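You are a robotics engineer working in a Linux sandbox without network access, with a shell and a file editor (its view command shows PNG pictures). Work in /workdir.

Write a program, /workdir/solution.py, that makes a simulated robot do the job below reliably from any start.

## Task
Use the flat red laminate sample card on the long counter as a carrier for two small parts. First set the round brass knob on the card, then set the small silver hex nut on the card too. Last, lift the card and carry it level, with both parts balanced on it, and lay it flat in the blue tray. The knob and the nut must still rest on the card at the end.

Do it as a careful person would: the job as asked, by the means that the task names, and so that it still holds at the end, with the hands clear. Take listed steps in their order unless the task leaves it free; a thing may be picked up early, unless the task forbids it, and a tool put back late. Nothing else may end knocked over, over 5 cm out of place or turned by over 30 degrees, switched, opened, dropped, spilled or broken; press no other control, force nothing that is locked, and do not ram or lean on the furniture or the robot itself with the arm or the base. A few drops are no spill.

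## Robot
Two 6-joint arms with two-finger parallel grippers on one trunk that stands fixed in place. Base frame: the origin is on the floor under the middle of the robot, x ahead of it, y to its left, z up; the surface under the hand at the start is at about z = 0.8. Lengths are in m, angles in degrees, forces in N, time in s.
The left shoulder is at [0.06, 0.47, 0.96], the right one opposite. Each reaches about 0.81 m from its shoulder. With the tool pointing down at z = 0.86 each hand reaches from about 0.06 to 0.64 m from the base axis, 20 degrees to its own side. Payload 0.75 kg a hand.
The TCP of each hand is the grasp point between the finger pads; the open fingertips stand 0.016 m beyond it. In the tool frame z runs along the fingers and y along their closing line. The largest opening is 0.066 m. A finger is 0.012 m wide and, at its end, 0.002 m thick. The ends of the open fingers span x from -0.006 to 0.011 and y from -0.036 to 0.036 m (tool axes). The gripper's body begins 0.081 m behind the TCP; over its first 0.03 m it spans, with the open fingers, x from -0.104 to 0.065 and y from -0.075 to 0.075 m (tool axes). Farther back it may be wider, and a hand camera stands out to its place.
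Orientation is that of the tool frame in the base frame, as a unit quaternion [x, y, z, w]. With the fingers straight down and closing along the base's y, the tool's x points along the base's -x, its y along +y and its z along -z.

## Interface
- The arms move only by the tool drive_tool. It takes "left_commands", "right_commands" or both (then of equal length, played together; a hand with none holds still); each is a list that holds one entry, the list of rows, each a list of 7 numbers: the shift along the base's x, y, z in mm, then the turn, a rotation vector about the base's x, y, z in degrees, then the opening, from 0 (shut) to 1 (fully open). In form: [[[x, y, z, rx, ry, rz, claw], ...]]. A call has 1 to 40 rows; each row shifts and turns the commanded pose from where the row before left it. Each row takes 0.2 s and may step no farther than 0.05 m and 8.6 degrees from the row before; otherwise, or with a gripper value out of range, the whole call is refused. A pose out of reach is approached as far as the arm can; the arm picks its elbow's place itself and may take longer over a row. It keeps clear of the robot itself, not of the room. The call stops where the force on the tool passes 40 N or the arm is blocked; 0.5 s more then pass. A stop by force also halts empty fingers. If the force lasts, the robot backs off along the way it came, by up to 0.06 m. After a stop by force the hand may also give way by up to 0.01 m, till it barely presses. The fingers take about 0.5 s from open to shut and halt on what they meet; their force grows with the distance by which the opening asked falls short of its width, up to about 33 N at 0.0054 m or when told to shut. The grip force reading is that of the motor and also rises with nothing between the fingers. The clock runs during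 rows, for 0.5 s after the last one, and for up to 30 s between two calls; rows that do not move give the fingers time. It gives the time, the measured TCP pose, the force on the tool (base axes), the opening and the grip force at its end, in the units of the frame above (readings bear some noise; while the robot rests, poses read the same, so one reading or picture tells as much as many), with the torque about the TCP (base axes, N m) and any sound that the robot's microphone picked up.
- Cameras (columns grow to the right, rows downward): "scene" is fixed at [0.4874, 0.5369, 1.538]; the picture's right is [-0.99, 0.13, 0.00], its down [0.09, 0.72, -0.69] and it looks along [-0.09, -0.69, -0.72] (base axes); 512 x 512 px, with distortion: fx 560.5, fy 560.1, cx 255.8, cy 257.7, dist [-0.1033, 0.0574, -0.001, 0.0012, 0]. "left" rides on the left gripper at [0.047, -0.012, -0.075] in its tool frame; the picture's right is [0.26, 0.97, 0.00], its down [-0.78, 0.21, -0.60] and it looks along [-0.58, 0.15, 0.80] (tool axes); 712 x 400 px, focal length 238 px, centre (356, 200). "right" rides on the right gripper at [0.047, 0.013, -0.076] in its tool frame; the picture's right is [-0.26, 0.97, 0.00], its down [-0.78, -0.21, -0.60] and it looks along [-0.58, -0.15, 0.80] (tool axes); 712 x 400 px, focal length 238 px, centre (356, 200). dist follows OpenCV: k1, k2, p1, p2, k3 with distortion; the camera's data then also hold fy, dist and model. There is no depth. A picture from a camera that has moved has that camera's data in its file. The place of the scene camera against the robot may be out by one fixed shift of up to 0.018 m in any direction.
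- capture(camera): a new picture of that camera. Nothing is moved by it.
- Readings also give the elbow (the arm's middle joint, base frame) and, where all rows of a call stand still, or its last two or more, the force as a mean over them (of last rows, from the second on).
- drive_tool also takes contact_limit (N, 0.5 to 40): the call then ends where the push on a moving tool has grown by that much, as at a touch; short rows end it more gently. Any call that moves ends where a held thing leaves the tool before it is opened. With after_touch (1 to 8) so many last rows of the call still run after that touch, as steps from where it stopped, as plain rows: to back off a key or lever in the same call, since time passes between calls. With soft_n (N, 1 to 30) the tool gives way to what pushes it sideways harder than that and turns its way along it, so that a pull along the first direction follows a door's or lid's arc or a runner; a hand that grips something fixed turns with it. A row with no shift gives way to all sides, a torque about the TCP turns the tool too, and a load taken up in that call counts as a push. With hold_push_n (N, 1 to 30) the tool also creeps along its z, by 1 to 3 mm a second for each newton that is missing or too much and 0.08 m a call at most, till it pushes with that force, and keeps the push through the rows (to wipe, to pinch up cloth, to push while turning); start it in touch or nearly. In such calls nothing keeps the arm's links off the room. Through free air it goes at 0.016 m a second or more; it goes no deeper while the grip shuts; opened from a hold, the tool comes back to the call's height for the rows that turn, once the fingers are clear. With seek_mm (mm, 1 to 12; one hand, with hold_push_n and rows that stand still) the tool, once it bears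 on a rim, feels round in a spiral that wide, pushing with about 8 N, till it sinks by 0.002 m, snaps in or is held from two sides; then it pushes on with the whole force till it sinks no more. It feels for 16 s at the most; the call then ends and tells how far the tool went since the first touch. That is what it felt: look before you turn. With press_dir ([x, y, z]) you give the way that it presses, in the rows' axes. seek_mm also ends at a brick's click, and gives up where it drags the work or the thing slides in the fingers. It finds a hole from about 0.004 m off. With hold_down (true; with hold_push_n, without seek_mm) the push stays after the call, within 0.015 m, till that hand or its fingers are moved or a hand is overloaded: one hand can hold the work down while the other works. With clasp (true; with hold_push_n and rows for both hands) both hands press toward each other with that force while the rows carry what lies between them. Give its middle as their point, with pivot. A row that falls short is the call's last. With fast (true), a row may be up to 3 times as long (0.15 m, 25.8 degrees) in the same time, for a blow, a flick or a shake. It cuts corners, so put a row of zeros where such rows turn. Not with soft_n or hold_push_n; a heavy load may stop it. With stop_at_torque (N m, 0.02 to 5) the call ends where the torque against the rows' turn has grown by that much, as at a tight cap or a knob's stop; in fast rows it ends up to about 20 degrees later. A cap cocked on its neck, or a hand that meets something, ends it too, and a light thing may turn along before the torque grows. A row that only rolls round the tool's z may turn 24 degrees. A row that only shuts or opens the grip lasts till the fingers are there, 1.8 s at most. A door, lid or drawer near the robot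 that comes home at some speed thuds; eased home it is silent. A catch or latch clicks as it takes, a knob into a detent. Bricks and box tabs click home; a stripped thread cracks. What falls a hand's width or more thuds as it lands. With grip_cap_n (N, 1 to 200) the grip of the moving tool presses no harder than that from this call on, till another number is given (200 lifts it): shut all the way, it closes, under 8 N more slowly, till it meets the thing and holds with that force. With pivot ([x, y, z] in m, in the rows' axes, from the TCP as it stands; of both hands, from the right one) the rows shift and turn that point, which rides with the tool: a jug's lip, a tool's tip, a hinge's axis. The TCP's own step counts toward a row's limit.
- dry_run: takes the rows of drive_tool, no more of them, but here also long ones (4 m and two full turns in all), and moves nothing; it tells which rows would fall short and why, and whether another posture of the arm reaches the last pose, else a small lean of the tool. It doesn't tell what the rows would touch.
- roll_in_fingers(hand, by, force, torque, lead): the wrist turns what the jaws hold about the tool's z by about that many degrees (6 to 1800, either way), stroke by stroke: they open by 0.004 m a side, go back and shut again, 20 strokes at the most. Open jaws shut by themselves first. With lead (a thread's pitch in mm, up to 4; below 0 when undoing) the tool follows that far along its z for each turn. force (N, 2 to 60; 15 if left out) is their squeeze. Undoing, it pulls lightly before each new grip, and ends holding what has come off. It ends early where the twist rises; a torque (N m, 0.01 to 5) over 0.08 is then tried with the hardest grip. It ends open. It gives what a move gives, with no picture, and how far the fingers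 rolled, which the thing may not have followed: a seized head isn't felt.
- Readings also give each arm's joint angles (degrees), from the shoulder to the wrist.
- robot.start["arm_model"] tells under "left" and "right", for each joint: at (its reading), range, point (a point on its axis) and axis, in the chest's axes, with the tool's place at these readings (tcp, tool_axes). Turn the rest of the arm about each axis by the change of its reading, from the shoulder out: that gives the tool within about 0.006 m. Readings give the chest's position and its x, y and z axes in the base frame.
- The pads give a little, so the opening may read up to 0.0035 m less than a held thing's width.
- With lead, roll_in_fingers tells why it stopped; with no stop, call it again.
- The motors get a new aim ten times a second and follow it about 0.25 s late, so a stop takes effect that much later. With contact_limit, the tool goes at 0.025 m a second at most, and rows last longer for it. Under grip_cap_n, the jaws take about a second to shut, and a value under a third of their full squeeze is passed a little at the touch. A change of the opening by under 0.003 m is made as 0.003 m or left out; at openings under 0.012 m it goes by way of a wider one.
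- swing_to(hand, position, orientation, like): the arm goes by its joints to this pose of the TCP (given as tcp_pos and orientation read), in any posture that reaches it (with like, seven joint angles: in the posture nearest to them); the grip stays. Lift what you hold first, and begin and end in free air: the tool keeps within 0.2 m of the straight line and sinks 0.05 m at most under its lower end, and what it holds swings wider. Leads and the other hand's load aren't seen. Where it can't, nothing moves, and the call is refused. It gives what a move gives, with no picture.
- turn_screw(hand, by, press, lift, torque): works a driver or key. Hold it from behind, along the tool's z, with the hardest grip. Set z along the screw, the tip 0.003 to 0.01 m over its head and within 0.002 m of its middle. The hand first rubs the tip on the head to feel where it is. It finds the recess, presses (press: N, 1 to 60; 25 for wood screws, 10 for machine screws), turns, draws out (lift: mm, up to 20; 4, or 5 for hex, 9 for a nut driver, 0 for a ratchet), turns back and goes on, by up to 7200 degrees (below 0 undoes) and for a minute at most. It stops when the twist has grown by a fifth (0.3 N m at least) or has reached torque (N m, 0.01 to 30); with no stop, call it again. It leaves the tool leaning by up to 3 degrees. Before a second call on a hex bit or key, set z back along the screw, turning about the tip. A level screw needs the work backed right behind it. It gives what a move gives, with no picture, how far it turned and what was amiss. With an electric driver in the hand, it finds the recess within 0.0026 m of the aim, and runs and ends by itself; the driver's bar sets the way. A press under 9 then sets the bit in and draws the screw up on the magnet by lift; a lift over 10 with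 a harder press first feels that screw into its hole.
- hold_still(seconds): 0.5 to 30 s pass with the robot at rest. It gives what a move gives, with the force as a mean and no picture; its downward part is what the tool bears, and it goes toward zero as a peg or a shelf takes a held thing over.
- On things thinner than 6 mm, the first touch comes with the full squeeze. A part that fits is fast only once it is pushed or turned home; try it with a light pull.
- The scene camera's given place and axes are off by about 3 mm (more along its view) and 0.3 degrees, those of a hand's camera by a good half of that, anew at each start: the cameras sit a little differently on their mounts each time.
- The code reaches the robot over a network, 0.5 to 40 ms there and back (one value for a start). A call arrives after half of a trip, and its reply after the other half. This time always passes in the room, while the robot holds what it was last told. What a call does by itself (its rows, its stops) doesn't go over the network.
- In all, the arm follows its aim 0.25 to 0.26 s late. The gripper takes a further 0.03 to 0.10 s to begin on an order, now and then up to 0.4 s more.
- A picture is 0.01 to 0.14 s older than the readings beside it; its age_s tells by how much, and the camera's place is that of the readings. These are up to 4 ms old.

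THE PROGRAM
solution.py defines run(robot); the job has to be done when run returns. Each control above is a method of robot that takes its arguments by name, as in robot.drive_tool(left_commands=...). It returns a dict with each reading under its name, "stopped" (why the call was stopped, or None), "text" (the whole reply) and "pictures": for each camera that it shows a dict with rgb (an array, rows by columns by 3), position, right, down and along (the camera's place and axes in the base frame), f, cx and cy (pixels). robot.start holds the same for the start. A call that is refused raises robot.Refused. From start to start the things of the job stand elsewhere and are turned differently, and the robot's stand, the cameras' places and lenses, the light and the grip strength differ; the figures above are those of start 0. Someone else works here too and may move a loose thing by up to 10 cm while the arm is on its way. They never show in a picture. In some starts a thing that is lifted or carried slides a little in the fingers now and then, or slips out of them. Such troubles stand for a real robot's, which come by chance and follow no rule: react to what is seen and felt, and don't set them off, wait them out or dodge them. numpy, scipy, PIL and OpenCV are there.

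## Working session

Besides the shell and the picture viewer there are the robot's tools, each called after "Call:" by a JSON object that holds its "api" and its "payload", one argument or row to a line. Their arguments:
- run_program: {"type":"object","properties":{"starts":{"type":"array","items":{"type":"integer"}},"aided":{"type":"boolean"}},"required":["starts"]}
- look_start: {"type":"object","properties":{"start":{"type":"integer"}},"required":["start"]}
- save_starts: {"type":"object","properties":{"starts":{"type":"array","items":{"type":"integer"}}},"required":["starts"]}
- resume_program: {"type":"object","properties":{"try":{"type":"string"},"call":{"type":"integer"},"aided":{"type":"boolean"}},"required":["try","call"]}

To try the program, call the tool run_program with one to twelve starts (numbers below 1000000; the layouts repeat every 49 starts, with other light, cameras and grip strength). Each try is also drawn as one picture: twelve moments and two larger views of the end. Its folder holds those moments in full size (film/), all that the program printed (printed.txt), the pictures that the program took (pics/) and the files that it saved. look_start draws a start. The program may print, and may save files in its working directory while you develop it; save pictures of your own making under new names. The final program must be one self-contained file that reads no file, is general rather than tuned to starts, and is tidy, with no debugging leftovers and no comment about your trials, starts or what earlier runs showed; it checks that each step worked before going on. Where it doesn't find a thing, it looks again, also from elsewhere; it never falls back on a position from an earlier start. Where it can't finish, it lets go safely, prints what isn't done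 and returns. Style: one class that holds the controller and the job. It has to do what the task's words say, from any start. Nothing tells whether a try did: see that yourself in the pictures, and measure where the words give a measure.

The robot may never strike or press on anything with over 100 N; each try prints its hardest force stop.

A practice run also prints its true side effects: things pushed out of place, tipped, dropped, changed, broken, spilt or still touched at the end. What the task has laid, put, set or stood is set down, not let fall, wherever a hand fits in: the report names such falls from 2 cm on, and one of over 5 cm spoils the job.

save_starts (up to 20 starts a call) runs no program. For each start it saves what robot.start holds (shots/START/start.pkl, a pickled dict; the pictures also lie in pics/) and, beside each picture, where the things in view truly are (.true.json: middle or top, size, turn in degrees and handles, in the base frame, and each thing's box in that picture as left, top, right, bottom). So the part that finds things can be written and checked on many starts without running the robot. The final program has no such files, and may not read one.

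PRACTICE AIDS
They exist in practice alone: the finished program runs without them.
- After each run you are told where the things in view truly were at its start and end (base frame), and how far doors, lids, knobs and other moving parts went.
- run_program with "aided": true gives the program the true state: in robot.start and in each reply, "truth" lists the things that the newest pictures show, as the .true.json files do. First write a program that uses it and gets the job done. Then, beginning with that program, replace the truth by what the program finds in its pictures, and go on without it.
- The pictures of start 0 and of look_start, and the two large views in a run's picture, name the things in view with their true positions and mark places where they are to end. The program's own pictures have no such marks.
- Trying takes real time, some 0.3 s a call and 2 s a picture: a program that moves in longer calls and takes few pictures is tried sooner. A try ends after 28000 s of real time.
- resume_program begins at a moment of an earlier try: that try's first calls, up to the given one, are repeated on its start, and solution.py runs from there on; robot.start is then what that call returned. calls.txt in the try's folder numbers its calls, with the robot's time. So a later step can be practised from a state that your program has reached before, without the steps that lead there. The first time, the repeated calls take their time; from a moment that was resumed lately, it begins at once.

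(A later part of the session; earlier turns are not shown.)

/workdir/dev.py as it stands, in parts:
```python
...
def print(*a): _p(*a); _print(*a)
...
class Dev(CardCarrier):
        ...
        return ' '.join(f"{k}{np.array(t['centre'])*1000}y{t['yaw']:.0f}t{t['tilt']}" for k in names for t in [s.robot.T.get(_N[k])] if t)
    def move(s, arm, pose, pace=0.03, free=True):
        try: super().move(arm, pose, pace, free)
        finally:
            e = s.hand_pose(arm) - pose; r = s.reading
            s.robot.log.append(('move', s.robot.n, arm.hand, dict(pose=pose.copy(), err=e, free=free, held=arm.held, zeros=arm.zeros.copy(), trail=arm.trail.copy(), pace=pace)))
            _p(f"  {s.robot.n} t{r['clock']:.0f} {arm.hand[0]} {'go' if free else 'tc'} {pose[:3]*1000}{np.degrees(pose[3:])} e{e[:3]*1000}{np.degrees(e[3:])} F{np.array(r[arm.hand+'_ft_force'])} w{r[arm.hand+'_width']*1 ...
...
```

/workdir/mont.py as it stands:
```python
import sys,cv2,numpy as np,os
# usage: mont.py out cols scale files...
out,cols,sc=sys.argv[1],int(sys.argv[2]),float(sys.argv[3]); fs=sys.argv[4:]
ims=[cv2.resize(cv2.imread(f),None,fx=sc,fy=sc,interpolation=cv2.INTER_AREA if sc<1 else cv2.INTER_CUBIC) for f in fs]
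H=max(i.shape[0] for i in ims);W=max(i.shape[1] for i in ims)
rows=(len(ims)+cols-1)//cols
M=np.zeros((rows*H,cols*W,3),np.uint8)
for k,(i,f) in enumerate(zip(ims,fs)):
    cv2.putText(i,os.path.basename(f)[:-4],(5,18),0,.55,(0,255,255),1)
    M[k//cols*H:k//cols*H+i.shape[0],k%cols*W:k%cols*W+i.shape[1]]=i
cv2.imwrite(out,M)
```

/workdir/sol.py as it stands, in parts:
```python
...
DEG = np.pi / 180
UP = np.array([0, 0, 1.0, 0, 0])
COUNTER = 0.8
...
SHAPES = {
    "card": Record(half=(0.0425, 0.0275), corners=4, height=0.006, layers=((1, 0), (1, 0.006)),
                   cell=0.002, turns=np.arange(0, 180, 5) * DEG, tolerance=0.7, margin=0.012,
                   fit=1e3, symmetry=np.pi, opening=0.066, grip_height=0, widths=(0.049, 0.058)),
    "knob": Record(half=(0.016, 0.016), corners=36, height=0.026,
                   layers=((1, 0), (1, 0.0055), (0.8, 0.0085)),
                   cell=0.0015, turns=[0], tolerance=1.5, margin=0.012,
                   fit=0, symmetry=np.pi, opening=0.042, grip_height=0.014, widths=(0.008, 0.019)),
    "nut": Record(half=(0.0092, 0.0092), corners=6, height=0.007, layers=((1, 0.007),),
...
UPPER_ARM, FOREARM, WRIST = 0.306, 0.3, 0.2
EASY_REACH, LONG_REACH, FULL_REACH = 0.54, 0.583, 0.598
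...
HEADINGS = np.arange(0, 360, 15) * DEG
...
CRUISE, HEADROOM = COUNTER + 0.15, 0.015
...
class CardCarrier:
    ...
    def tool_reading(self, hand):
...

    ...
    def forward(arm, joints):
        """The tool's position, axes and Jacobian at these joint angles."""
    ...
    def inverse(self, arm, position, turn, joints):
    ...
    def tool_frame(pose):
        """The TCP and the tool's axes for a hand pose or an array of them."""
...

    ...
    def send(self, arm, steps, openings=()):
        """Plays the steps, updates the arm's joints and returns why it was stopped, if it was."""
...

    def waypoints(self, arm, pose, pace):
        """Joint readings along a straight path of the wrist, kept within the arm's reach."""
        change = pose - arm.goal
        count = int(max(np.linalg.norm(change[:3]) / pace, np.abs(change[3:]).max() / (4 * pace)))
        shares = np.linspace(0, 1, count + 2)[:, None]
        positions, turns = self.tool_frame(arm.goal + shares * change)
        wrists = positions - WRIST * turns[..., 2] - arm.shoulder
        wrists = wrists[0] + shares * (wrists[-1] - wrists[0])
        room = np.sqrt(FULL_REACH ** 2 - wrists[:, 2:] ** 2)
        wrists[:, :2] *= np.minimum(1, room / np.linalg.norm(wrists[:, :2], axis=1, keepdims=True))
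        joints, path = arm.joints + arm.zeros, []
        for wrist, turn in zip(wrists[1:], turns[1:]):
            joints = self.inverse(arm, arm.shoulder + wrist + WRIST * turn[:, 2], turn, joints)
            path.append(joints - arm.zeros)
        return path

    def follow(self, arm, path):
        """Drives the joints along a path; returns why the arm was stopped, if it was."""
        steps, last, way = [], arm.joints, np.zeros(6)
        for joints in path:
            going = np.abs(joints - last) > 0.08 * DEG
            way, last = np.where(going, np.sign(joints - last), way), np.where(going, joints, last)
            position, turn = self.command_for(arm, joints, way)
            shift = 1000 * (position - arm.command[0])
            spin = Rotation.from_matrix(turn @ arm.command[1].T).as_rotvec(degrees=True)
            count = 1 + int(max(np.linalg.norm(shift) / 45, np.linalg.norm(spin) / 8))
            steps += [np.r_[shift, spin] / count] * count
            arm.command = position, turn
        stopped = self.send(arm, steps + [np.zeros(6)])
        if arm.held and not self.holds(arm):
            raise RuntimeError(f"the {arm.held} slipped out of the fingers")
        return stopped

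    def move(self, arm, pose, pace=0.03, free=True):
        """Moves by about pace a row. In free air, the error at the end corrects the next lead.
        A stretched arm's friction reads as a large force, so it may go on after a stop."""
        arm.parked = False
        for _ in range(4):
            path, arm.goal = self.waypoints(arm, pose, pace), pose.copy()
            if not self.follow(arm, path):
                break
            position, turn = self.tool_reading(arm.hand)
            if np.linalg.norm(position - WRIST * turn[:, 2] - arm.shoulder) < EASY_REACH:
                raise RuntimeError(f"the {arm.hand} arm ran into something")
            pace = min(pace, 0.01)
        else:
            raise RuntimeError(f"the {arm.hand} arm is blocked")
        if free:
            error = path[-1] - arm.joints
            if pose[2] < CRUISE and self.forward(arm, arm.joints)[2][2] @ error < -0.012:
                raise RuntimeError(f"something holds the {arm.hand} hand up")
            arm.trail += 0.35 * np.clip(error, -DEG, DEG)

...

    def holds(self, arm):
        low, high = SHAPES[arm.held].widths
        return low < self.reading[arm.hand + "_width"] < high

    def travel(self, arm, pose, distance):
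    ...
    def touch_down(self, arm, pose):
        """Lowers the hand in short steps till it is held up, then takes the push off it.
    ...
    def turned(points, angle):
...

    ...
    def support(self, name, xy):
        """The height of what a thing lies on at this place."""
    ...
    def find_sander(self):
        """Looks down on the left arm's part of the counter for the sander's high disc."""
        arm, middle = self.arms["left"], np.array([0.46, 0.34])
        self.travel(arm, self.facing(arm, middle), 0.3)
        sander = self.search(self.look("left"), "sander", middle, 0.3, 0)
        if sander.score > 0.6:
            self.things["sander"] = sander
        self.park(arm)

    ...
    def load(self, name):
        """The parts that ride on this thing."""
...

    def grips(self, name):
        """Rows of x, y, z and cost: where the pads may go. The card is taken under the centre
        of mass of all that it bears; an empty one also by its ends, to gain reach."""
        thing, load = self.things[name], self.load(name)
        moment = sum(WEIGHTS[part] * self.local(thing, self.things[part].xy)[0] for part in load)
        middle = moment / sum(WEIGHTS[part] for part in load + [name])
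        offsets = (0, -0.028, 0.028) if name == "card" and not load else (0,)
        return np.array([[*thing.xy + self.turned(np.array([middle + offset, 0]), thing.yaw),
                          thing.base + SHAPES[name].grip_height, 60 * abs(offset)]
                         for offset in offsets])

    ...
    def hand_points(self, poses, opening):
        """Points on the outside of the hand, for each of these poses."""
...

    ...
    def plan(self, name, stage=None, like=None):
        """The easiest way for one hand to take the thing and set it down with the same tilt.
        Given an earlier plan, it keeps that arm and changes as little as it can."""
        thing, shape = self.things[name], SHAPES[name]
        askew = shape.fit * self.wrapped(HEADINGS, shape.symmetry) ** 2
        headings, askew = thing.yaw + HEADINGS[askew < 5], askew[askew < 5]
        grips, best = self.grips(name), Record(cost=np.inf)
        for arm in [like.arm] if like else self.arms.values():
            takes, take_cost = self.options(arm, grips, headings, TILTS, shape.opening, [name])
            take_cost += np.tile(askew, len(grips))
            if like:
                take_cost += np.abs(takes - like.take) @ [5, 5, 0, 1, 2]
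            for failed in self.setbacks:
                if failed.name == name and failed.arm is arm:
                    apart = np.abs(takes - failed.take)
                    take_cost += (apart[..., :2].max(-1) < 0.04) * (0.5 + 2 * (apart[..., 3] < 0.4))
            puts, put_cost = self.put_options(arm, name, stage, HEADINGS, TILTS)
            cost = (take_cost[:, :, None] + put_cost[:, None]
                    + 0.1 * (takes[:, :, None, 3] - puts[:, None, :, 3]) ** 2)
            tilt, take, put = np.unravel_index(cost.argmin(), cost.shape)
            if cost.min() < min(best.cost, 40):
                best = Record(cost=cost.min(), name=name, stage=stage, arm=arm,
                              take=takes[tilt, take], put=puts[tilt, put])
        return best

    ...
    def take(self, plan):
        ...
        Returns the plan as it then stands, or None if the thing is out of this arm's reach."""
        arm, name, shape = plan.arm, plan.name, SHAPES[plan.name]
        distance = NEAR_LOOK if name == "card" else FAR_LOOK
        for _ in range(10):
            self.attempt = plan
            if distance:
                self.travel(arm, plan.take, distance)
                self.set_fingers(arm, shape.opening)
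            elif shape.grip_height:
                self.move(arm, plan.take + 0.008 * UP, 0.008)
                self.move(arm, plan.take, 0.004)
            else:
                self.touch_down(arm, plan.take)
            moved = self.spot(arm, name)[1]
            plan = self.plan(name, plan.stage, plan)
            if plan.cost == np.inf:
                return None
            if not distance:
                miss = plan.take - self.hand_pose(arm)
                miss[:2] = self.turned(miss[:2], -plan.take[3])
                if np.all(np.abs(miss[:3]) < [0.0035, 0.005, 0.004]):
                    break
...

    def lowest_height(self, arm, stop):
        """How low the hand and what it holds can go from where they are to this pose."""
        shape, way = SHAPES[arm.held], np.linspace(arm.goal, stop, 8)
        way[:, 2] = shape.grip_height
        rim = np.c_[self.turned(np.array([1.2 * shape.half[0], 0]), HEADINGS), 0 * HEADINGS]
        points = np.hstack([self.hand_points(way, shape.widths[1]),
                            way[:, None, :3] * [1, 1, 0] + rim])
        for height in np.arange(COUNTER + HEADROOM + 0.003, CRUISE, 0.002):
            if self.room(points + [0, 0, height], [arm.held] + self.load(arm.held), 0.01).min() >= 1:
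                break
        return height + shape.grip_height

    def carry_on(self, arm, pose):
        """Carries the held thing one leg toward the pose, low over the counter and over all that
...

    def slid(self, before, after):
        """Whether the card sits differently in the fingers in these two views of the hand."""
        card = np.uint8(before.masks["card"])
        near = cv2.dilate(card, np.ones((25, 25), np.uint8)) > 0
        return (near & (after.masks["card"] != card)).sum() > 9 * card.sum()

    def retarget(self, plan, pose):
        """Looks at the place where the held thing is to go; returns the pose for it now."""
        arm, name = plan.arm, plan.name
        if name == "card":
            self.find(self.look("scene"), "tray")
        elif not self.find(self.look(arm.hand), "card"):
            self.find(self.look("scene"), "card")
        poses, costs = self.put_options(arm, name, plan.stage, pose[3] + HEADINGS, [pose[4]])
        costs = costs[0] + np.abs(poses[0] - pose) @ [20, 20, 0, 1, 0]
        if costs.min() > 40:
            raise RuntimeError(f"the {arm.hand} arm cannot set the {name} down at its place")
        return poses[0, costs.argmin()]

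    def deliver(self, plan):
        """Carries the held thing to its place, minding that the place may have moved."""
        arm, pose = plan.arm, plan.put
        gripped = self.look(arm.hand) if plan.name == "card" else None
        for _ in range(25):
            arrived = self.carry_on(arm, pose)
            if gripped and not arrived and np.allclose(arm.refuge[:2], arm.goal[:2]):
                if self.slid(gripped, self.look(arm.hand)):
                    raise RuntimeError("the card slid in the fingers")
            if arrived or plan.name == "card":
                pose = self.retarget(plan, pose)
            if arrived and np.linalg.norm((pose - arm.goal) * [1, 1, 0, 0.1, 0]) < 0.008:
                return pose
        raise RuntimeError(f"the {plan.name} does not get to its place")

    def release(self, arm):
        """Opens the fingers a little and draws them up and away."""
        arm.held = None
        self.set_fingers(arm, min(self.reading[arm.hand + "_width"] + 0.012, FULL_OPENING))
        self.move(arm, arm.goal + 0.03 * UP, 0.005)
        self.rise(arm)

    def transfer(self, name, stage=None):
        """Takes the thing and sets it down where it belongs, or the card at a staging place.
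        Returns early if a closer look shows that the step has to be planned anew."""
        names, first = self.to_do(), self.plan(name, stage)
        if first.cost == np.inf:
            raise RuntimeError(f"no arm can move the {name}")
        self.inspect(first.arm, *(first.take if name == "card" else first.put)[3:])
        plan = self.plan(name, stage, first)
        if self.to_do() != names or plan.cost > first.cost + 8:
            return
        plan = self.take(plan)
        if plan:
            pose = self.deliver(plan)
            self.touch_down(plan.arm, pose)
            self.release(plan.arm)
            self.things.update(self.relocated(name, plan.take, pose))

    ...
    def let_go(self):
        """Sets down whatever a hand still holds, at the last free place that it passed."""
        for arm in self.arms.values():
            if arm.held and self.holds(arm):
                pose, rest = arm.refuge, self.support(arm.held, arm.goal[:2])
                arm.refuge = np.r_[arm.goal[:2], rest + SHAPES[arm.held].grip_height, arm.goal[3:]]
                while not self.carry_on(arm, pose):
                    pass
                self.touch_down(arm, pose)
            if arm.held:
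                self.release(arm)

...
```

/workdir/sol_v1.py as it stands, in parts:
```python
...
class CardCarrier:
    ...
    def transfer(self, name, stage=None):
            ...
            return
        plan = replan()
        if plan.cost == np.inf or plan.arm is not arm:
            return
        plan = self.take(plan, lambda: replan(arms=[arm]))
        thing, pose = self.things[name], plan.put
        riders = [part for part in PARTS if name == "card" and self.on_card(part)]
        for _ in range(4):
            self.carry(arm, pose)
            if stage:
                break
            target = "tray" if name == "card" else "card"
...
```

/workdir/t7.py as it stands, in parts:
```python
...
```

```bash
cd /workdir && cat > lg.py <<'E'
import pickle,sys,numpy as np
np.set_printoptions(precision=1,suppress=True,linewidth=200)
s,l=pickle.load(open(sys.argv[1]+'/log.pkl','rb'))
a,b=int(sys.argv[2]),int(sys.argv[3])
for k,n,args,r in l:
    if k=='drive' and a<=n<=b:
        h='left' if 'left_commands' in args else 'right'
        rows=np.array(args[h+'_commands'][0])
        print(n,h,len(rows),'sum',rows[:,:6].sum(0),'claw',rows[:,6]*66,'t',r['clock'],'w',r[h+'_width'],'f',r[h+'_finger_force'],r['stopped'])
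        if len(sys.argv)>4: print(r['text'])
        print('    ',[(t['name'][:5],np.array(t['centre'])*1000,t['tilt']) for t in r.get('truth',[]) if t['name'][:3] in('lam','cab','hex')])
E
python3 lg.py runs/012_start19 121 128; python3 lg.py runs/012_start19 181 186; python3 lg.py runs/012_start19 124 124 v;  python3 lg.py runs/012_start0 28 29 v; grep -c . runs/008_start19/trace.txt; grep -n "STOP\|Looking\|TRANSFER" runs/008_start19/trace.txt | cut -c1-200
```

```text
121 right 9 sum [0. 0. 0. 0. 0. 0.] claw [66. 62. 58. 54. 50.  0.  0.  0.  0.] t 174.2 w 0.0538 f 31.8 None
     [('cabin', array([ 289., -134.,  819.]), 0), ('lamin', array([ 307., -144.,  803.]), 0), ('hex n', array([ 334., -157.,  810.]), 0)]
123 right 5 sum [ 0.2  2.9 27.5  0.8 -0.7 -0.2] claw [0. 0. 0. 0. 0.] t 175.7 w 0.0538 f 32.4 None
     [('cabin', array([ 286., -135.,  832.]), 1), ('lamin', array([ 305., -146.,  817.]), 1), ('hex n', array([ 331., -158.,  823.]), 1)]
124 right 7 sum [ 27.7 -64.   -4.2  -1.1  -1.3   6.4] claw [0. 0. 0. 0. 0. 0. 0.] t 177.7 w 0.055 f 0.0 None
     [('cabin', array([ 314., -194.,  819.]), 1), ('lamin', array([ 334., -203.,  803.]), 0), ('hex n', array([ 360., -208.,  815.]), 49)]
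127 right 9 sum [ 0.1  2.8 41.9  0.5 -0.1 -0.2] claw [0. 0. 0. 0. 0. 0. 0. 0. 0.] t 178.7 w 0.0 f 25.7 stopped in row 1 (right hand): the held thing left the tool; the commanded pose is now the measured one
     [('cabin', array([ 305., -190.,  819.]), 0), ('lamin', array([ 334., -202.,  803.]), 0), ('hex n', array([ 361., -212.,  809.]), 0)]
128 right 4 sum [0. 0. 0. 0. 0. 0.] claw [12. 12. 12. 12.] t 180.2 w 0.012 f 0.1 None
     [('cabin', array([ 305., -190.,  819.]), 0), ('lamin', array([ 334., -202.,  803.]), 0), ('hex n', array([ 361., -212.,  809.]), 0)]
182 right 13 sum [ 1.7  3.  64.4  0.6 -0.2 -0.4] claw [0. 0. 0. 0. 0. 0. 0. 0. 0. 0. 0. 0. 0.] t 249.8 w 0.0538 f 32.5 None
     [('cabin', array([ 318., -195.,  871.]), 1), ('lamin', array([ 334., -202.,  855.]), 1), ('hex n', array([ 361., -212.,  861.]), 1)]
183 right 7 sum [ 24.  -62.9  -3.4  -0.9  -0.8   6.5] claw [0. 0. 0. 0. 0. 0. 0.] t 251.7 w 0.0538 f 32.7 None
     [('cabin', array([ 343., -254.,  873.]), 1), ('lamin', array([ 360., -259.,  857.]), 1), ('hex n', array([ 388., -266.,  863.]), 1)]
185 right 7 sum [ 26.  -60.6   0.   -1.1  -1.1   6.4] claw [0. 0. 0. 0. 0. 0. 0.] t 253.8 w 0.0 f 25.5 stopped in row 5 (right hand): the held thing left the tool; the commanded pose is now the measured one
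     [('cabin', array([ 286., -241.,  814.]), 114), ('lamin', array([ 351., -258.,  828.]), 31), ('hex n', array([ 309., -252.,  808.]), 106)]
186 right 4 sum [0. 0. 0. 0. 0. 0.] claw [12. 12. 12. 12.] t 255.3 w 0.012 f 0.1 None
     [('cabin', array([ 285., -242.,  814.]), 114), ('lamin', array([ 351., -258.,  828.]), 31), ('hex n', array([ 309., -252.,  808.]), 106)]
124 right 7 sum [ 27.7 -64.   -4.2  -1.1  -1.3   6.4] claw [0. 0. 0. 0. 0. 0. 0.] t 177.7 w 0.055 f 0.0 None
clock: 177.7
left_tcp_pos: [0.1201, 0.2218, 1.0392]
left_orientation: [0.593, 0.805, 0.005, 0.003]
left_ft_force: [0.8, -0.6, -0.3]
left_wrist_torque: [0.02, -0.03, 0.01]
left_width: 0.0418
left_finger_force: 0.0
left_joint angles: [76.9, -19.4, 0.0, 113.9, -0.7, 85.6, 4.2]
left_elbow: [0.0501, 0.512, 1.2629]
right_tcp_pos: [0.3244, -0.1914, 0.8337]
right_orientation: [0.166, 0.986, 0.031, 0.008]
right_ft_force: [7.3, 8.8, -8.9]
right_wrist_torque: [0.21, -0.36, 0.06]
right_width: 0.055
right_finger_force: 0.0
right_joint angles: [45.8, 17.1, 0.0, 113.8, 1.9, 45.7, 63.6]
right_elbow: [0.1609, -0.3658, 1.2292]
right joints allow a turn about the tool's z of: [110.0, -240.0]
chest position: [0.0, -0.0, 0.9599]
chest axes: [[1.0, 0.0, 0.0], [0.0, 1.0, 0.0], [0.0, 0.0, 1.0]]
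     [('cabin', array([ 314., -194.,  819.]), 1), ('lamin', array([ 334., -203.,  803.]), 0), ('hex n', array([ 360., -208.,  815.]), 49)]
28 left 13 sum [0. 0. 0. 0. 0. 0.] claw [42. 38. 34. 30. 26. 22. 18. 14. 10.  0.  0.  0.  0.] t 46.2 w 0.0179 f 0.0 stopped in row 7 (left hand): the held thing left the tool; the commanded pose is now the measured one
clock: 46.2
left_tcp_pos: [0.4091, 0.1931, 0.8281]
left_orientation: [-0.34, 0.924, 0.06, 0.164]
left_ft_force: [-0.3, 0.2, -0.8]
left_mean force: [0.05, 0.22, 4.75]
left_wrist_torque: [-0.34, -0.09, -0.12]
left_width: 0.0179
left_finger_force: 0.0
left_joint angles: [47.3, 28.7, 0.0, 97.8, -24.7, 55.2, 102.2]
left_elbow: [0.193, 0.3258, 1.1941]
right_tcp_pos: [0.1056, -0.2128, 1.0371]
right_orientation: [-0.562, 0.826, 0.028, -0.033]
right_ft_force: [-1.5, -3.2, -3.1]
right_mean force: [-0.03, -1.73, -0.21]
right_wrist_torque: [0.39, -0.16, -0.01]
right_width: 0.0659
right_finger_force: 0.1
right_joint angles: [76.1, -17.9, 0.0, 113.2, 5.0, 85.4, 7.2]
right_elbow: [0.051, -0.505, 1.264]
left joints allow a turn about the tool's z of: [270.0, -70.0]
chest position: [0.0001, -0.0, 0.9601]
chest axes: [[1.0, 0.0, 0.0], [0.0, 1.0, 0.0], [0.0, 0.0, 1.0]]
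stopped in row 7 (left hand): the held thing left the tool; the commanded pose is now the measured one
     [('cabin', array([404., 184., 813.]), 0), ('lamin', array([421., -24., 803.]), 0), ('hex n', array([626.,  72., 803.]), 0)]
29 left 29 sum [  2.4  -2.9 159.8  -1.9  -2.1  -0.4] claw [0. 0. 0. 0. 0. 0. 0. 0. 0. 0. 0. 0. 0. 0. 0. 0. 0. 0. 0. 0. 0. 0. 0. 0. 0. 0. 0. 0. 0.] t 52.6 w 0.0143 f 33.1 None
clock: 52.6
left_tcp_pos: [0.4134, 0.1889, 0.9728]
left_orientation: [-0.338, 0.924, 0.052, 0.17]
left_ft_force: [0.5, 0.4, -9.1]
left_wrist_torque: [-0.24, -0.34, -0.14]
left_width: 0.0143
left_finger_force: 33.1
left_joint angles: [47.3, 17.5, 0.0, 85.6, -20.9, 75.7, 92.5]
left_elbow: [0.16, 0.362, 1.2281]
right_tcp_pos: [0.1057, -0.2127, 1.0374]
right_orientation: [-0.562, 0.826, 0.028, -0.033]
right_ft_force: [-0.8, -1.5, -1.8]
right_wrist_torque: [0.22, -0.12, 0.0]
right_width: 0.0659
right_finger_force: 0.1
right_joint angles: [76.1, -17.9, 0.0, 113.1, 5.0, 85.5, 7.2]
right_elbow: [0.0509, -0.5039, 1.264]
left joints allow a turn about the tool's z of: [260.0, -80.0]
chest position: [0.0001, -0.0, 0.9601]
chest axes: [[1.0, 0.0, 0.0], [0.0, 1.0, 0.0], [0.0, 0.0, 1.0]]
     [('cabin', array([410., 180., 959.]), 2), ('lamin', array([421., -24., 803.]), 0), ('hex n', array([626.,  72., 803.]), 0)]grep: runs/008_start19/trace.txt: No such file or directory
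grep: runs/008_start19/trace.txt: No such file or directory
```

```bash
cd /workdir && ls runs/008_start19 runs | head -80 | tr '\n' ' '; echo; cat > slips.py <<'E'
import pickle,sys,glob,numpy as np
for d in sorted(sum([glob.glob(a) for a in sys.argv[1:]],[])):
    try: s,l=pickle.load(open(d+'/log.pkl','rb'))
    except Exception as e: continue
    out=[];cur=None;t0=0
    for e in l:
        if e[0]!='drive': continue
        k,n,args,r=e
        h='left' if 'left_commands' in args else 'right'
        rows=np.array(args[h+'_commands'][0]); w=r[h+'_width']*1000; f=r[h+'_finger_force']
        if rows[-1,6]==0:
            if cur is None: cur=dict(n=n,t=r['clock'],w=w,f=[],d=0,ev=[])
            cur['f'].append(f); cur['d']+=np.linalg.norm(rows[:,:3],axis=1).sum(); cur['T']=r['clock']-cur['t']
            if f<22 or r['stopped'] or abs(w-cur['w'])>1.5: cur['ev'].append(f"{n}@{cur['T']:.0f}s w{w:.0f} f{f:.0f}"+'S'*bool(r['stopped']))
        elif cur: out.append(cur); cur=None
    print(d[5:],' | '.join(f"w{c['w']:.0f} {c['T']:.0f}s {c['d']:.0f}mm {c['ev'][:3] or ''}" for c in out))
E
python3 slips.py 'runs/00[4-8]*' 'runs/012*'
```

```text
runs: 004_start0 005_start1 005_start10 005_start22 005_start4 006_start12 006_start13 006_start19 006_start2 006_start25 006_start28 006_start3 006_start35 006_start42 006_start44 006_start6 006_start9 007_start3 008_start0 008_start1 008_start10 008_start15 008_start18 008_start19 008_start2 008_start21 008_start23 008_start25 008_start44 008_start9 009_start0 010_start0 011_start0 012_start0 012_start10 012_start19  runs/008_start19: calls.txt film film.png log.pkl pics printed.txt solution.py 
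007_start3 w30 0s 0mm  | w30 0s 0mm  | w30 0s 0mm  | w14 16s 364mm  | w17 14s 291mm  | w54 19s 457mm 
008_start0 w14 17s 316mm  | w17 16s 396mm  | w0 0s 0mm 
008_start1 w15 18s 481mm 
008_start10 w15 14s 256mm  | w17 17s 459mm ['75@5s w15 f31', '76@7s w15 f31', '77@9s w15 f31'] | w54 14s 417mm ['112@14s w30 f33S'] | w54 11s 212mm 
008_start15 w54 11s 371mm  | w16 16s 316mm  | w17 15s 353mm  | w54 19s 519mm 
008_start18 w54 15s 352mm  | w15 11s 201mm  | w17 14s 311mm  | w54 18s 519mm 
008_start19 w30 0s 0mm  | w15 18s 456mm  | w17 16s 352mm  | w54 18s 408mm 
008_start2 w54 16s 356mm  | w14 11s 262mm  | w17 19s 436mm  | w54 18s 363mm 
008_start21 w15 16s 315mm  | w17 18s 423mm  | w54 19s 421mm 
008_start23 w54 12s 177mm  | w16 17s 360mm  | w17 19s 512mm ['89@0s w17 f22', '90@3s w17 f21', '92@6s w17 f22'] | w54 16s 360mm 
008_start25 w15 13s 451mm  | w54 16s 334mm  | w15 12s 125mm  | w0 0s 0mm  | w0 0s 0mm  | w17 19s 454mm  | w54 16s 350mm 
008_start44 w15 15s 213mm 
008_start9 w54 16s 396mm  | w16 14s 262mm  | w0 0s 0mm  | w17 15s 438mm  | w54 17s 401mm 
012_start0 w18 28s 622mm ['28@0s w18 f0S', '29@6s w14 f33', '30@9s w14 f33'] | w17 19s 532mm  | w54 24s 540mm 
012_start10 w15 15s 227mm  | w17 19s 493mm ['78@10s w14 f32', '79@12s w14 f31', '81@14s w14 f31'] | w54 20s 424mm 
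012_start19 w30 0s 0mm  | w15 20s 472mm  | w17 21s 376mm  | w54 4s 141mm ['124@4s w55 f0', '127@4s w0 f26S'] | w15 12s 119mm  | w54 7s 199mm ['185@7s w0 f26S']
```

```bash
cd /workdir && ls runs/012_start19/pics | head -12; grep -h sander runs/012_*/trace.txt; python3 mont.py m.png 2 0.9 $(for s in 0 10 19; do ls runs/012_start$s/pics/*left.png | sed -n 2p; done); cat mock.py
```

```text
000_left.json
000_left.png
000_right.json
000_right.png
000_scene.json
000_scene.png
004_scene.json
004_scene.png
007_right.json
007_right.png
009_scene.json
009_scene.png
  9 search l sander [452. 316.] s1.20 err[-20.   8.]
  9 search l sander [420. 352.] s0.75 err[-2. -6.]
  9 search l sander [408. 272.] s0.66 err[-14.  14.]
import pickle,glob,json,numpy as np,cv2,importlib,sys,time
import sol
from sol import *
np.set_printoptions(precision=2,suppress=True,linewidth=200)
NAMES={'card':'laminate sample','knob':'cabinet knob','nut':'hex nut','tray':'parts tray'}
class Mock:
    def __init__(s,n): s.start=pickle.load(open(f'shots/{n}/start.pkl','rb')); s.pic=None
    def capture(s,camera): return {'pictures':{camera:s.pic or s.start['pictures'][camera]}}
def truth0(n):
    T={}
    for c in ['scene','left','right']:
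        for t in json.load(open(f'shots/{n}/pics/000_{c}.true.json'))['things']: T.setdefault(t['name'],t)
    return T
def err(th,t):
    per={'card':180,'tray':180,'nut':60,'knob':1e-9}[th.name]
    return (th.xy-t['centre'][:2])*1000,(np.degrees(th.yaw)-t['yaw']+per/2)%per-per/2
```

View /workdir/m.png

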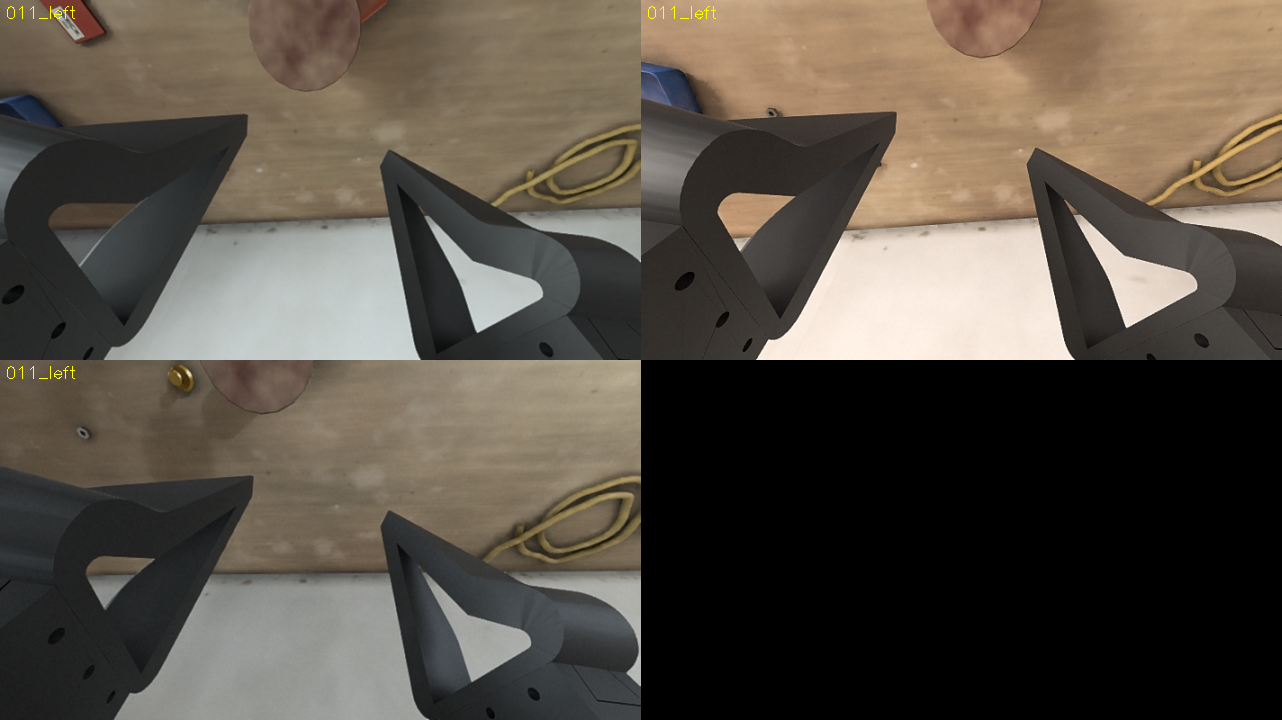

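```bash
cd /workdir && cp sol.py sol_v2.py && python3 - <<'E'
s=open('sol.py').read()
def rep(a,b,n=1):
    global s
    assert s.count(a)==n,(s.count(a),a)
    s=s.replace(a,b)
def between(a,b,new):
    global s
    i=s.index(a); j=s.index(b,i); s=s[:i]+new+s[j:]
rep('arm, middle = self.arms["left"], np.array([0.46, 0.34])','arm, middle = self.arms["left"], np.array([0.38, 0.34])')
# multi-pose moves
between('    def waypoints(','    def follow(','''    def waypoints(self, arm, poses, pace):
        """Joint readings along straight paths of the wrist, kept within the arm's reach."""
        joints, path = arm.joints + arm.zeros, []
        for start, end in zip([arm.goal] + poses, poses):
            change = np.abs(end - start)
            count = int(max(np.linalg.norm(change[:3]), change[3:].max() / 4) / pace)
            shares = np.linspace(0, 1, count + 2)[:, None]
            positions, turns = self.tool_frame(start + shares * (end - start))
            wrists = positions - WRIST * turns[..., 2] - arm.shoulder
            wrists = wrists[0] + shares * (wrists[-1] - wrists[0])
            room = np.sqrt(FULL_REACH ** 2 - wrists[:, 2] ** 2)
            wrists[:, :2] *= np.minimum(1, room / np.hypot(*wrists.T[:2]))[:, None]
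            for wrist, turn in zip(wrists[1:], turns[1:]):
                joints = self.inverse(arm, arm.shoulder + wrist + WRIST * turn[:, 2], turn, joints)
                path.append(joints - arm.zeros)
        return path

''')
between('    def move(','    def holds(','''    def move(self, arm, *poses, pace=0.03, free=True):
        """Moves through the poses by about pace a row. In free air, the error at the end corrects
        the next lead. A stretched arm's friction reads as a force, so it may go on after a stop."""
        arm.parked, poses = False, list(poses)
        for _ in range(4):
            path, arm.goal = self.waypoints(arm, poses, pace), poses[-1].copy()
            if not self.follow(arm, path):
                break
            position, turn = self.tool_reading(arm.hand)
            if np.linalg.norm(position - WRIST * turn[:, 2] - arm.shoulder) < EASY_REACH:
                raise RuntimeError(f"the {arm.hand} arm ran into something")
            pace = min(pace, 0.01)
            poses = poses[np.argmin([np.abs(pose - arm.goal)[:3].sum() for pose in poses]):]
        else:
            raise RuntimeError(f"the {arm.hand} arm is blocked")
        if free:
            error = path[-1] - arm.joints
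            if arm.goal[2] < CRUISE and self.forward(arm, arm.joints)[2][2] @ error < -0.012:
                raise RuntimeError(f"something holds the {arm.hand} hand up")
            arm.trail += 0.35 * np.clip(error, -DEG, DEG)

    def set_fingers(self, arm, *openings):
        """Leads the fingers through these openings, one a row, and gives them time to get there."""
        if openings != (arm.opening,):
            arm.opening = openings[-1]
            if self.send(arm, np.zeros((len(openings) + 3, 6)), openings[:-1]):
                self.send(arm, np.zeros((4, 6)))

''')
rep('''        return low < self.reading[arm.hand + "_width"] < high
''','''        return (low < self.reading[arm.hand + "_width"] < high
                and self.reading[arm.hand + "_finger_force"] > 8)
''')
import re
s=re.sub(r'(self\.move\(arm, [^\n]*?), (0\.0\d+)(, free=False)?\)\n',lambda m:f'{m[1]}, pace={m[2]}{m[3] or ""})\n',s)
rep('''            elif shape.grip_height:
                self.move(arm, plan.take + 0.008 * UP, pace=0.008)
                self.move(arm, plan.take, pace=0.004)
            else:
                self.touch_down(arm, plan.take)
''','''            else:
                self.touch_down(arm, plan.take - shape.grip_height * UP)
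                if shape.grip_height:
                    self.move(arm, arm.goal + shape.grip_height * UP, pace=0.005)
''')
between('    def lowest_height(','    def retarget(','''    def lowest_height(self, arm, pose):
        """How low the hand and what it holds can pass at this pose."""
        shape = SHAPES[arm.held]
        pose = np.r_[pose[:2], shape.grip_height, pose[3:]]
        rim = self.turned(np.array([1.2 * shape.half[0], 0]), HEADINGS) + pose[:2]
        points = np.vstack([self.hand_points(pose[None], shape.widths[1])[0],
                            np.c_[rim, np.zeros(len(rim))]])
        heights = np.arange(COUNTER + HEADROOM + 0.003, CRUISE, 0.002)
        room = self.room(points + heights[:, None, None] * UP[:3],
                         [arm.held] + self.load(arm.held), 0.01)
        enough = np.clip(room[heights < COUNTER + 0.07].max(), 0.4, 1)
        return heights[np.argmax(room >= enough)] + shape.grip_height

    def carry(self, arm, pose):
        """Lifts the held thing and carries it in one smooth move till it is above the pose,
        low over the counter and over all that is in the way."""
        count = int(np.linalg.norm((pose - arm.goal) * [1, 1, 0, 0.2, 0]) / 0.018) + 2
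        way = np.linspace(arm.goal, pose, count)
        heights = np.array([self.lowest_height(arm, stop) for stop in way])
        apart = np.abs(np.arange(count) - np.arange(count)[:, None])
        way[:, 2] = (heights - 0.012 * np.maximum(apart - 1, 0)).max(1)
        if way[0, 2] > arm.goal[2] + 0.003:
            self.move(arm, way[0], pace=0.008)
        self.move(arm, *way[1:], pace=0.025)

''')
between('    def deliver(','    def release(','''    def deliver(self, plan):
        """Carries the held thing to its place, minding that the place may have moved."""
        arm, pose = plan.arm, plan.put
        if plan.name == "card":
            pose = self.retarget(plan, pose)
        for _ in range(6):
            self.carry(arm, pose)
            pose = self.retarget(plan, pose)
            if np.linalg.norm((pose - arm.goal) * [1, 1, 0, 0.1, 0]) < 0.008:
                return pose
        raise RuntimeError(f"the {plan.name} does not get to its place")

''')
rep('''        """Sets down whatever a hand still holds, at the last free place that it passed."""''','''        """Puts back whatever a hand still holds or, failing that, sets it down where it is."""''')
rep('''                while not self.carry_on(arm, pose):
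                    pass
''','''                self.carry(arm, pose)
''')
rep('''                pose, rest = arm.refuge, self.support(arm.held, arm.goal[:2])
                arm.refuge = np.r_[arm.goal[:2], rest + SHAPES[arm.held].grip_height, arm.goal[3:]]
''','''                rest = self.support(arm.held, arm.goal[:2]) + SHAPES[arm.held].grip_height
                pose, arm.refuge = arm.refuge, np.r_[arm.goal[:2], rest, arm.goal[3:]]
''')
rep('opening=0.042, grip_height=0.014','opening=0.05, grip_height=0.014')
open('sol.py','w').write(s)
d=open('dev.py').read()
d=d.replace('''def move(s, arm, pose, pace=0.03, free=True):
        try: super().move(arm, pose, pace, free)''','''def move(s, arm, *poses, pace=0.03, free=True):
        pose = poses[-1]
        try: super().move(arm, *poses, pace=pace, free=free)''')
i=d.index('    def slid('); j=d.index('    def transfer(')
d=d[:i]+d[j:]
open('dev.py','w').write(d)
E
grep -n "self.move(" sol.py; cat sol.py dev.py > solution.py; python3 -c "import solution"
```

```text
275:                self.move(arm, above + (CRUISE - above[2]) * UP)
276:        self.move(arm, target, pace=0.02)
282:            self.move(arm, pose + (CRUISE - pose[2]) * UP, pace=0.02)
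288:            self.move(arm, np.array([0.12, 0.22 * side, COUNTER + 0.22, -70 * DEG * side, 0]))
294:        self.move(arm, pose + 0.016 * UP, pace=0.008)
295:        self.move(arm, pose + 0.009 * UP, pace=0.004)
298:            self.move(arm, pose + height * UP, pace=0.004, free=False)
851:                    self.move(arm, arm.goal + shape.grip_height * UP, pace=0.005)
861:                self.move(arm, arm.goal + 0.02 * UP, pace=0.006)
898:            self.move(arm, way[0], pace=0.008)
899:        self.move(arm, *way[1:], pace=0.025)
930:        self.move(arm, arm.goal + 0.03 * UP, pace=0.005)
```

```bash
cd /workdir && python3 - <<'E'
s=open('sol.py').read()
def rep(a,b,n=1):
    global s
    assert s.count(a)==n,(s.count(a),a)
    s=s.replace(a,b)
rep('''                          thing.base + SHAPES[name].grip_height, 60 * abs(offset)]
                         for offset in offsets])''','''                          thing.base, 60 * abs(offset)] for offset in offsets])''')
rep('''            take_cost += np.tile(askew, len(grips))
''','''            takes[..., 2] += shape.grip_height
            take_cost += np.tile(askew, len(grips))
''')
open('sol.py','w').write(s)
E
cat sol.py dev.py > solution.py; python3 -c "import solution"; timeout 550 python3 t7.py | tail -52 | cut -c1-170
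```

```text
0 l 0.7 t20 h20>-45 | l 2.3 t40 h-60>-90 | r 0.3 t15 h12>15 0s
1 l 0.8 t25 h2>-45 | l 1.4 t35 h-50>-60 | r 2.2 t30 h-6>-30 1s
2 l 1.3 t35 h-6>-45 | r 7.3 t45 h71>45 | r 2.4 t40 h36>75 0s
3 r 0.4 t20 h65>60 | r 0.8 t25 h70>75 | r 0.0 t0 h28>15 0s
4 l 0.0 t5 h-62>-60 | l 0.6 t25 h-42>-30 | r 0.0 t0 h35>30 0s
5 l 0.5 t20 h-14>-45 | r 1.0 t30 h28>15 | r 0.6 t15 h97>90 0s
6 l 0.4 t20 h-38>-60 | r 1.0 t25 h9>15 | r 0.2 t0 h-23>0 0s
7 l 0.2 t15 h-36>-45 | r 0.1 t10 h70>60 | r 0.1 t5 h54>30 0s
8 l 0.1 t10 h-54>-60 | r 0.9 t25 h53>45 | r 0.1 t0 h26>30 0s
9 l 1.1 t30 h-35>-45 | l 4.8 t45 h-44>-75 | r 3.5 t35 h55>-15  STAGE [ 0.38 -0.09] 0 r 2.4 t40 h55>0 :: r 0.2 t15 h55>60 | r 1.3 t35 h16>0 | r 0.1 t0 h0>15 2s
10 r 0.1 t10 h54>60 | l 1.3 t35 h-46>-30 | r 0.0 t0 h28>30 0s
11 r 0.3 t15 h57>45 | r 2.2 t40 h36>0 | r 0.1 t0 h70>45 0s
12 l 1.1 t30 h-34>-15 | r 2.9 t40 h51>90 | r 0.4 t15 h24>45 10s
13 l 0.6 t20 h-9>-45 | r 1.0 t30 h19>30 | r 0.2 t5 h74>30 0s
14 l 0.1 t10 h-57>-60 | l 2.5 t40 h-68>-90 | r 0.1 t5 h11>15 0s
15 l 0.7 t25 h-5>-45 | l 1.2 t30 h-3>-45 | r 4.5 t35 h-7>60  STAGE [0.38 0.03] 30 l 1.7 t30 h-7>30 :: l 0.0 t5 h-50>-60 | l 0.1 t5 h-63>-60 | r 0.3 t15 h30>30 5s
16 l 0.5 t20 h-65>-60 | r 0.6 t20 h18>30 | r 0.1 t0 h88>60 0s
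17 l 1.7 t35 h-4>-60 | l 3.1 t40 h-27>-30 | r 0.1 t5 h79>45 9s
18 l 0.1 t10 h-50>-45 | l 1.6 t35 h-32>-15 | r 14.3 t45 h-0>90  STAGE [0.38 0.  ] 0 l 0.6 t15 h0>0 :: l 0.1 t5 h-50>-60 | r 0.7 t25 h28>45 | r 0.3 t10 h0>15 6s
19 l 1.7 t30 h36>-60 | r 0.3 t15 h53>75 | r 0.3 t0 h-26>0 0s
20 l 0.0 t5 h-45>-45 | r 0.7 t15 h44>60 | r 0.3 t10 h67>45 0s
21 l 0.0 t0 h-45>-45 | r 1.1 t30 h38>30 | r 1.6 t20 h127>75 0s
22 l 0.3 t15 h-24>-60 | l 1.7 t35 h-55>-90 | r 0.1 t0 h86>45 0s
23 l 0.0 t5 h-37>-45 | l 2.1 t40 h-25>0 | r 4.3 t40 h71>120  STAGE [0.38 0.  ] 90 l 0.4 t10 h-109>-90 :: l 0.2 t15 h-37>-45 | l 2.1 t40 h-25>-15 | r 0.3 t10 h90>90 6s
24 r 1.1 t30 h57>60 | r 0.2 t15 h60>45 | r 0.5 t10 h102>60 0s
25 l 0.9 t20 h56>-15 | l 1.0 t30 h-34>-15 | r 4.3 t30 h81>120  STAGE [0.38 0.03] 90 l 0.5 t15 h-99>-90 :: l 0.9 t20 h56>-15 | l 1.0 t30 h-34>-15 | r 0.6 t15 h90>105 5s
26 l 0.1 t10 h-56>-60 | r 2.3 t40 h19>0 | r 0.3 t5 h3>30 0s
27 l 0.2 t15 h-54>-60 | l 2.0 t40 h-34>-15 | r 0.3 t5 h-19>15 0s
28 r 0.2 t15 h67>60 | l 0.3 t15 h-43>-60 | r 0.1 t0 h83>45 0s
29 l 0.4 t20 h-62>-45 | l 2.3 t40 h-19>0 | r 7.9 t45 h38>105 5s
30 r 0.7 t25 h71>75 | l 1.1 t30 h-45>-60 | r 0.1 t5 h-1>15 0s
31 r 0.2 t15 h52>45 | r 0.8 t25 h47>75 | r 0.4 t0 h-53>-15 0s
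32 r 0.4 t20 h40>45 | r 0.2 t15 h28>45 | r 1.6 t20 h113>105 0s
33 r 5.8 t45 h61>75 | r 1.3 t35 h3>30 | r 1.2 t25 h56>60  STAGE [0.38 0.03] 30 r 0.9 t30 h56>30 :: l 0.2 t0 h-74>-60 | r 0.6 t25 h63>60 | r 0.4 t15 h30>45 3s
34 l 0.3 t15 h-56>-60 | r 0.3 t15 h63>60 | r 0.2 t0 h-22>0 0s
35 r 0.4 t20 h58>45 | r 4.0 t45 h44>75 | r 0.7 t25 h55>60 6s
36 l 0.1 t10 h-36>-45 | r 0.6 t25 h58>60 | r 0.2 t10 h74>45 0s
37 r 1.4 t35 h82>45 | l 3.4 t40 h-19>-45 | r 5.7 t45 h97>75  STAGE [0.38 0.  ] 60 l 3.9 t45 h-83>-120 :: l 0.1 t10 h-53>-60 | l 1.0 t30 h-34>-15 | r 0.1 t10 h60>45 6s
38 l 0.8 t25 h-34>-45 | r 2.6 t35 h40>45 | r 2.0 t35 h75>105 10s
39 l 0.6 t20 h-13>-60 | r 0.1 t10 h52>60 | r 0.0 t0 h25>30 0s
40 l 2.1 t40 h8>-45 | l 4.0 t40 h-27>-45 | r 0.9 t20 h7>45  STAGE [ 0.38 -0.03] 30 r 0.7 t25 h7>30 :: l 0.8 t20 h23>-30 | l 2.1 t40 h-27>-15 | r 0.0 t5 h30>30 10s
41 l 1.4 t35 h-80>-45 | l 2.6 t40 h6>-45 | none  STAGE [0.38 0.  ] 90 l 2.3 t40 h-70>-90 :: l 0.2 t15 h-50>-60 | l 0.6 t25 h-54>-75 | r 0.3 t10 h90>75 7s
42 r 0.7 t25 h57>60 | r 0.3 t15 h36>30 | r 0.2 t0 h91>45 0s
43 l 0.0 t5 h-41>-45 | l 2.6 t40 h-43>15 | l 3.3 t30 h-105>-45 1s
44 r 0.2 t15 h51>45 | l 1.1 t30 h-56>-75 | r 0.6 t20 h71>90 0s
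45 l 1.1 t25 h35>-45 | r 0.4 t20 h30>45 | r 0.1 t0 h76>45 0s
46 l 0.6 t20 h-9>-45 | l 1.0 t30 h-56>-60 | r 0.4 t0 h126>60 0s
47 l 0.1 t10 h-44>-60 | l 2.5 t40 h-33>-15 | r 0.0 t0 h34>30 0s
48 l 4.4 t45 h26>-45 | r 0.7 t25 h67>45 | r 2.0 t30 h-21>60  STAGE [0.38 0.03] 30 r 1.8 t30 h-21>30 :: l 1.1 t20 h56>-15 | r 0.5 t20 h67>60 | r 0.4 t15 h30>45 3s
```

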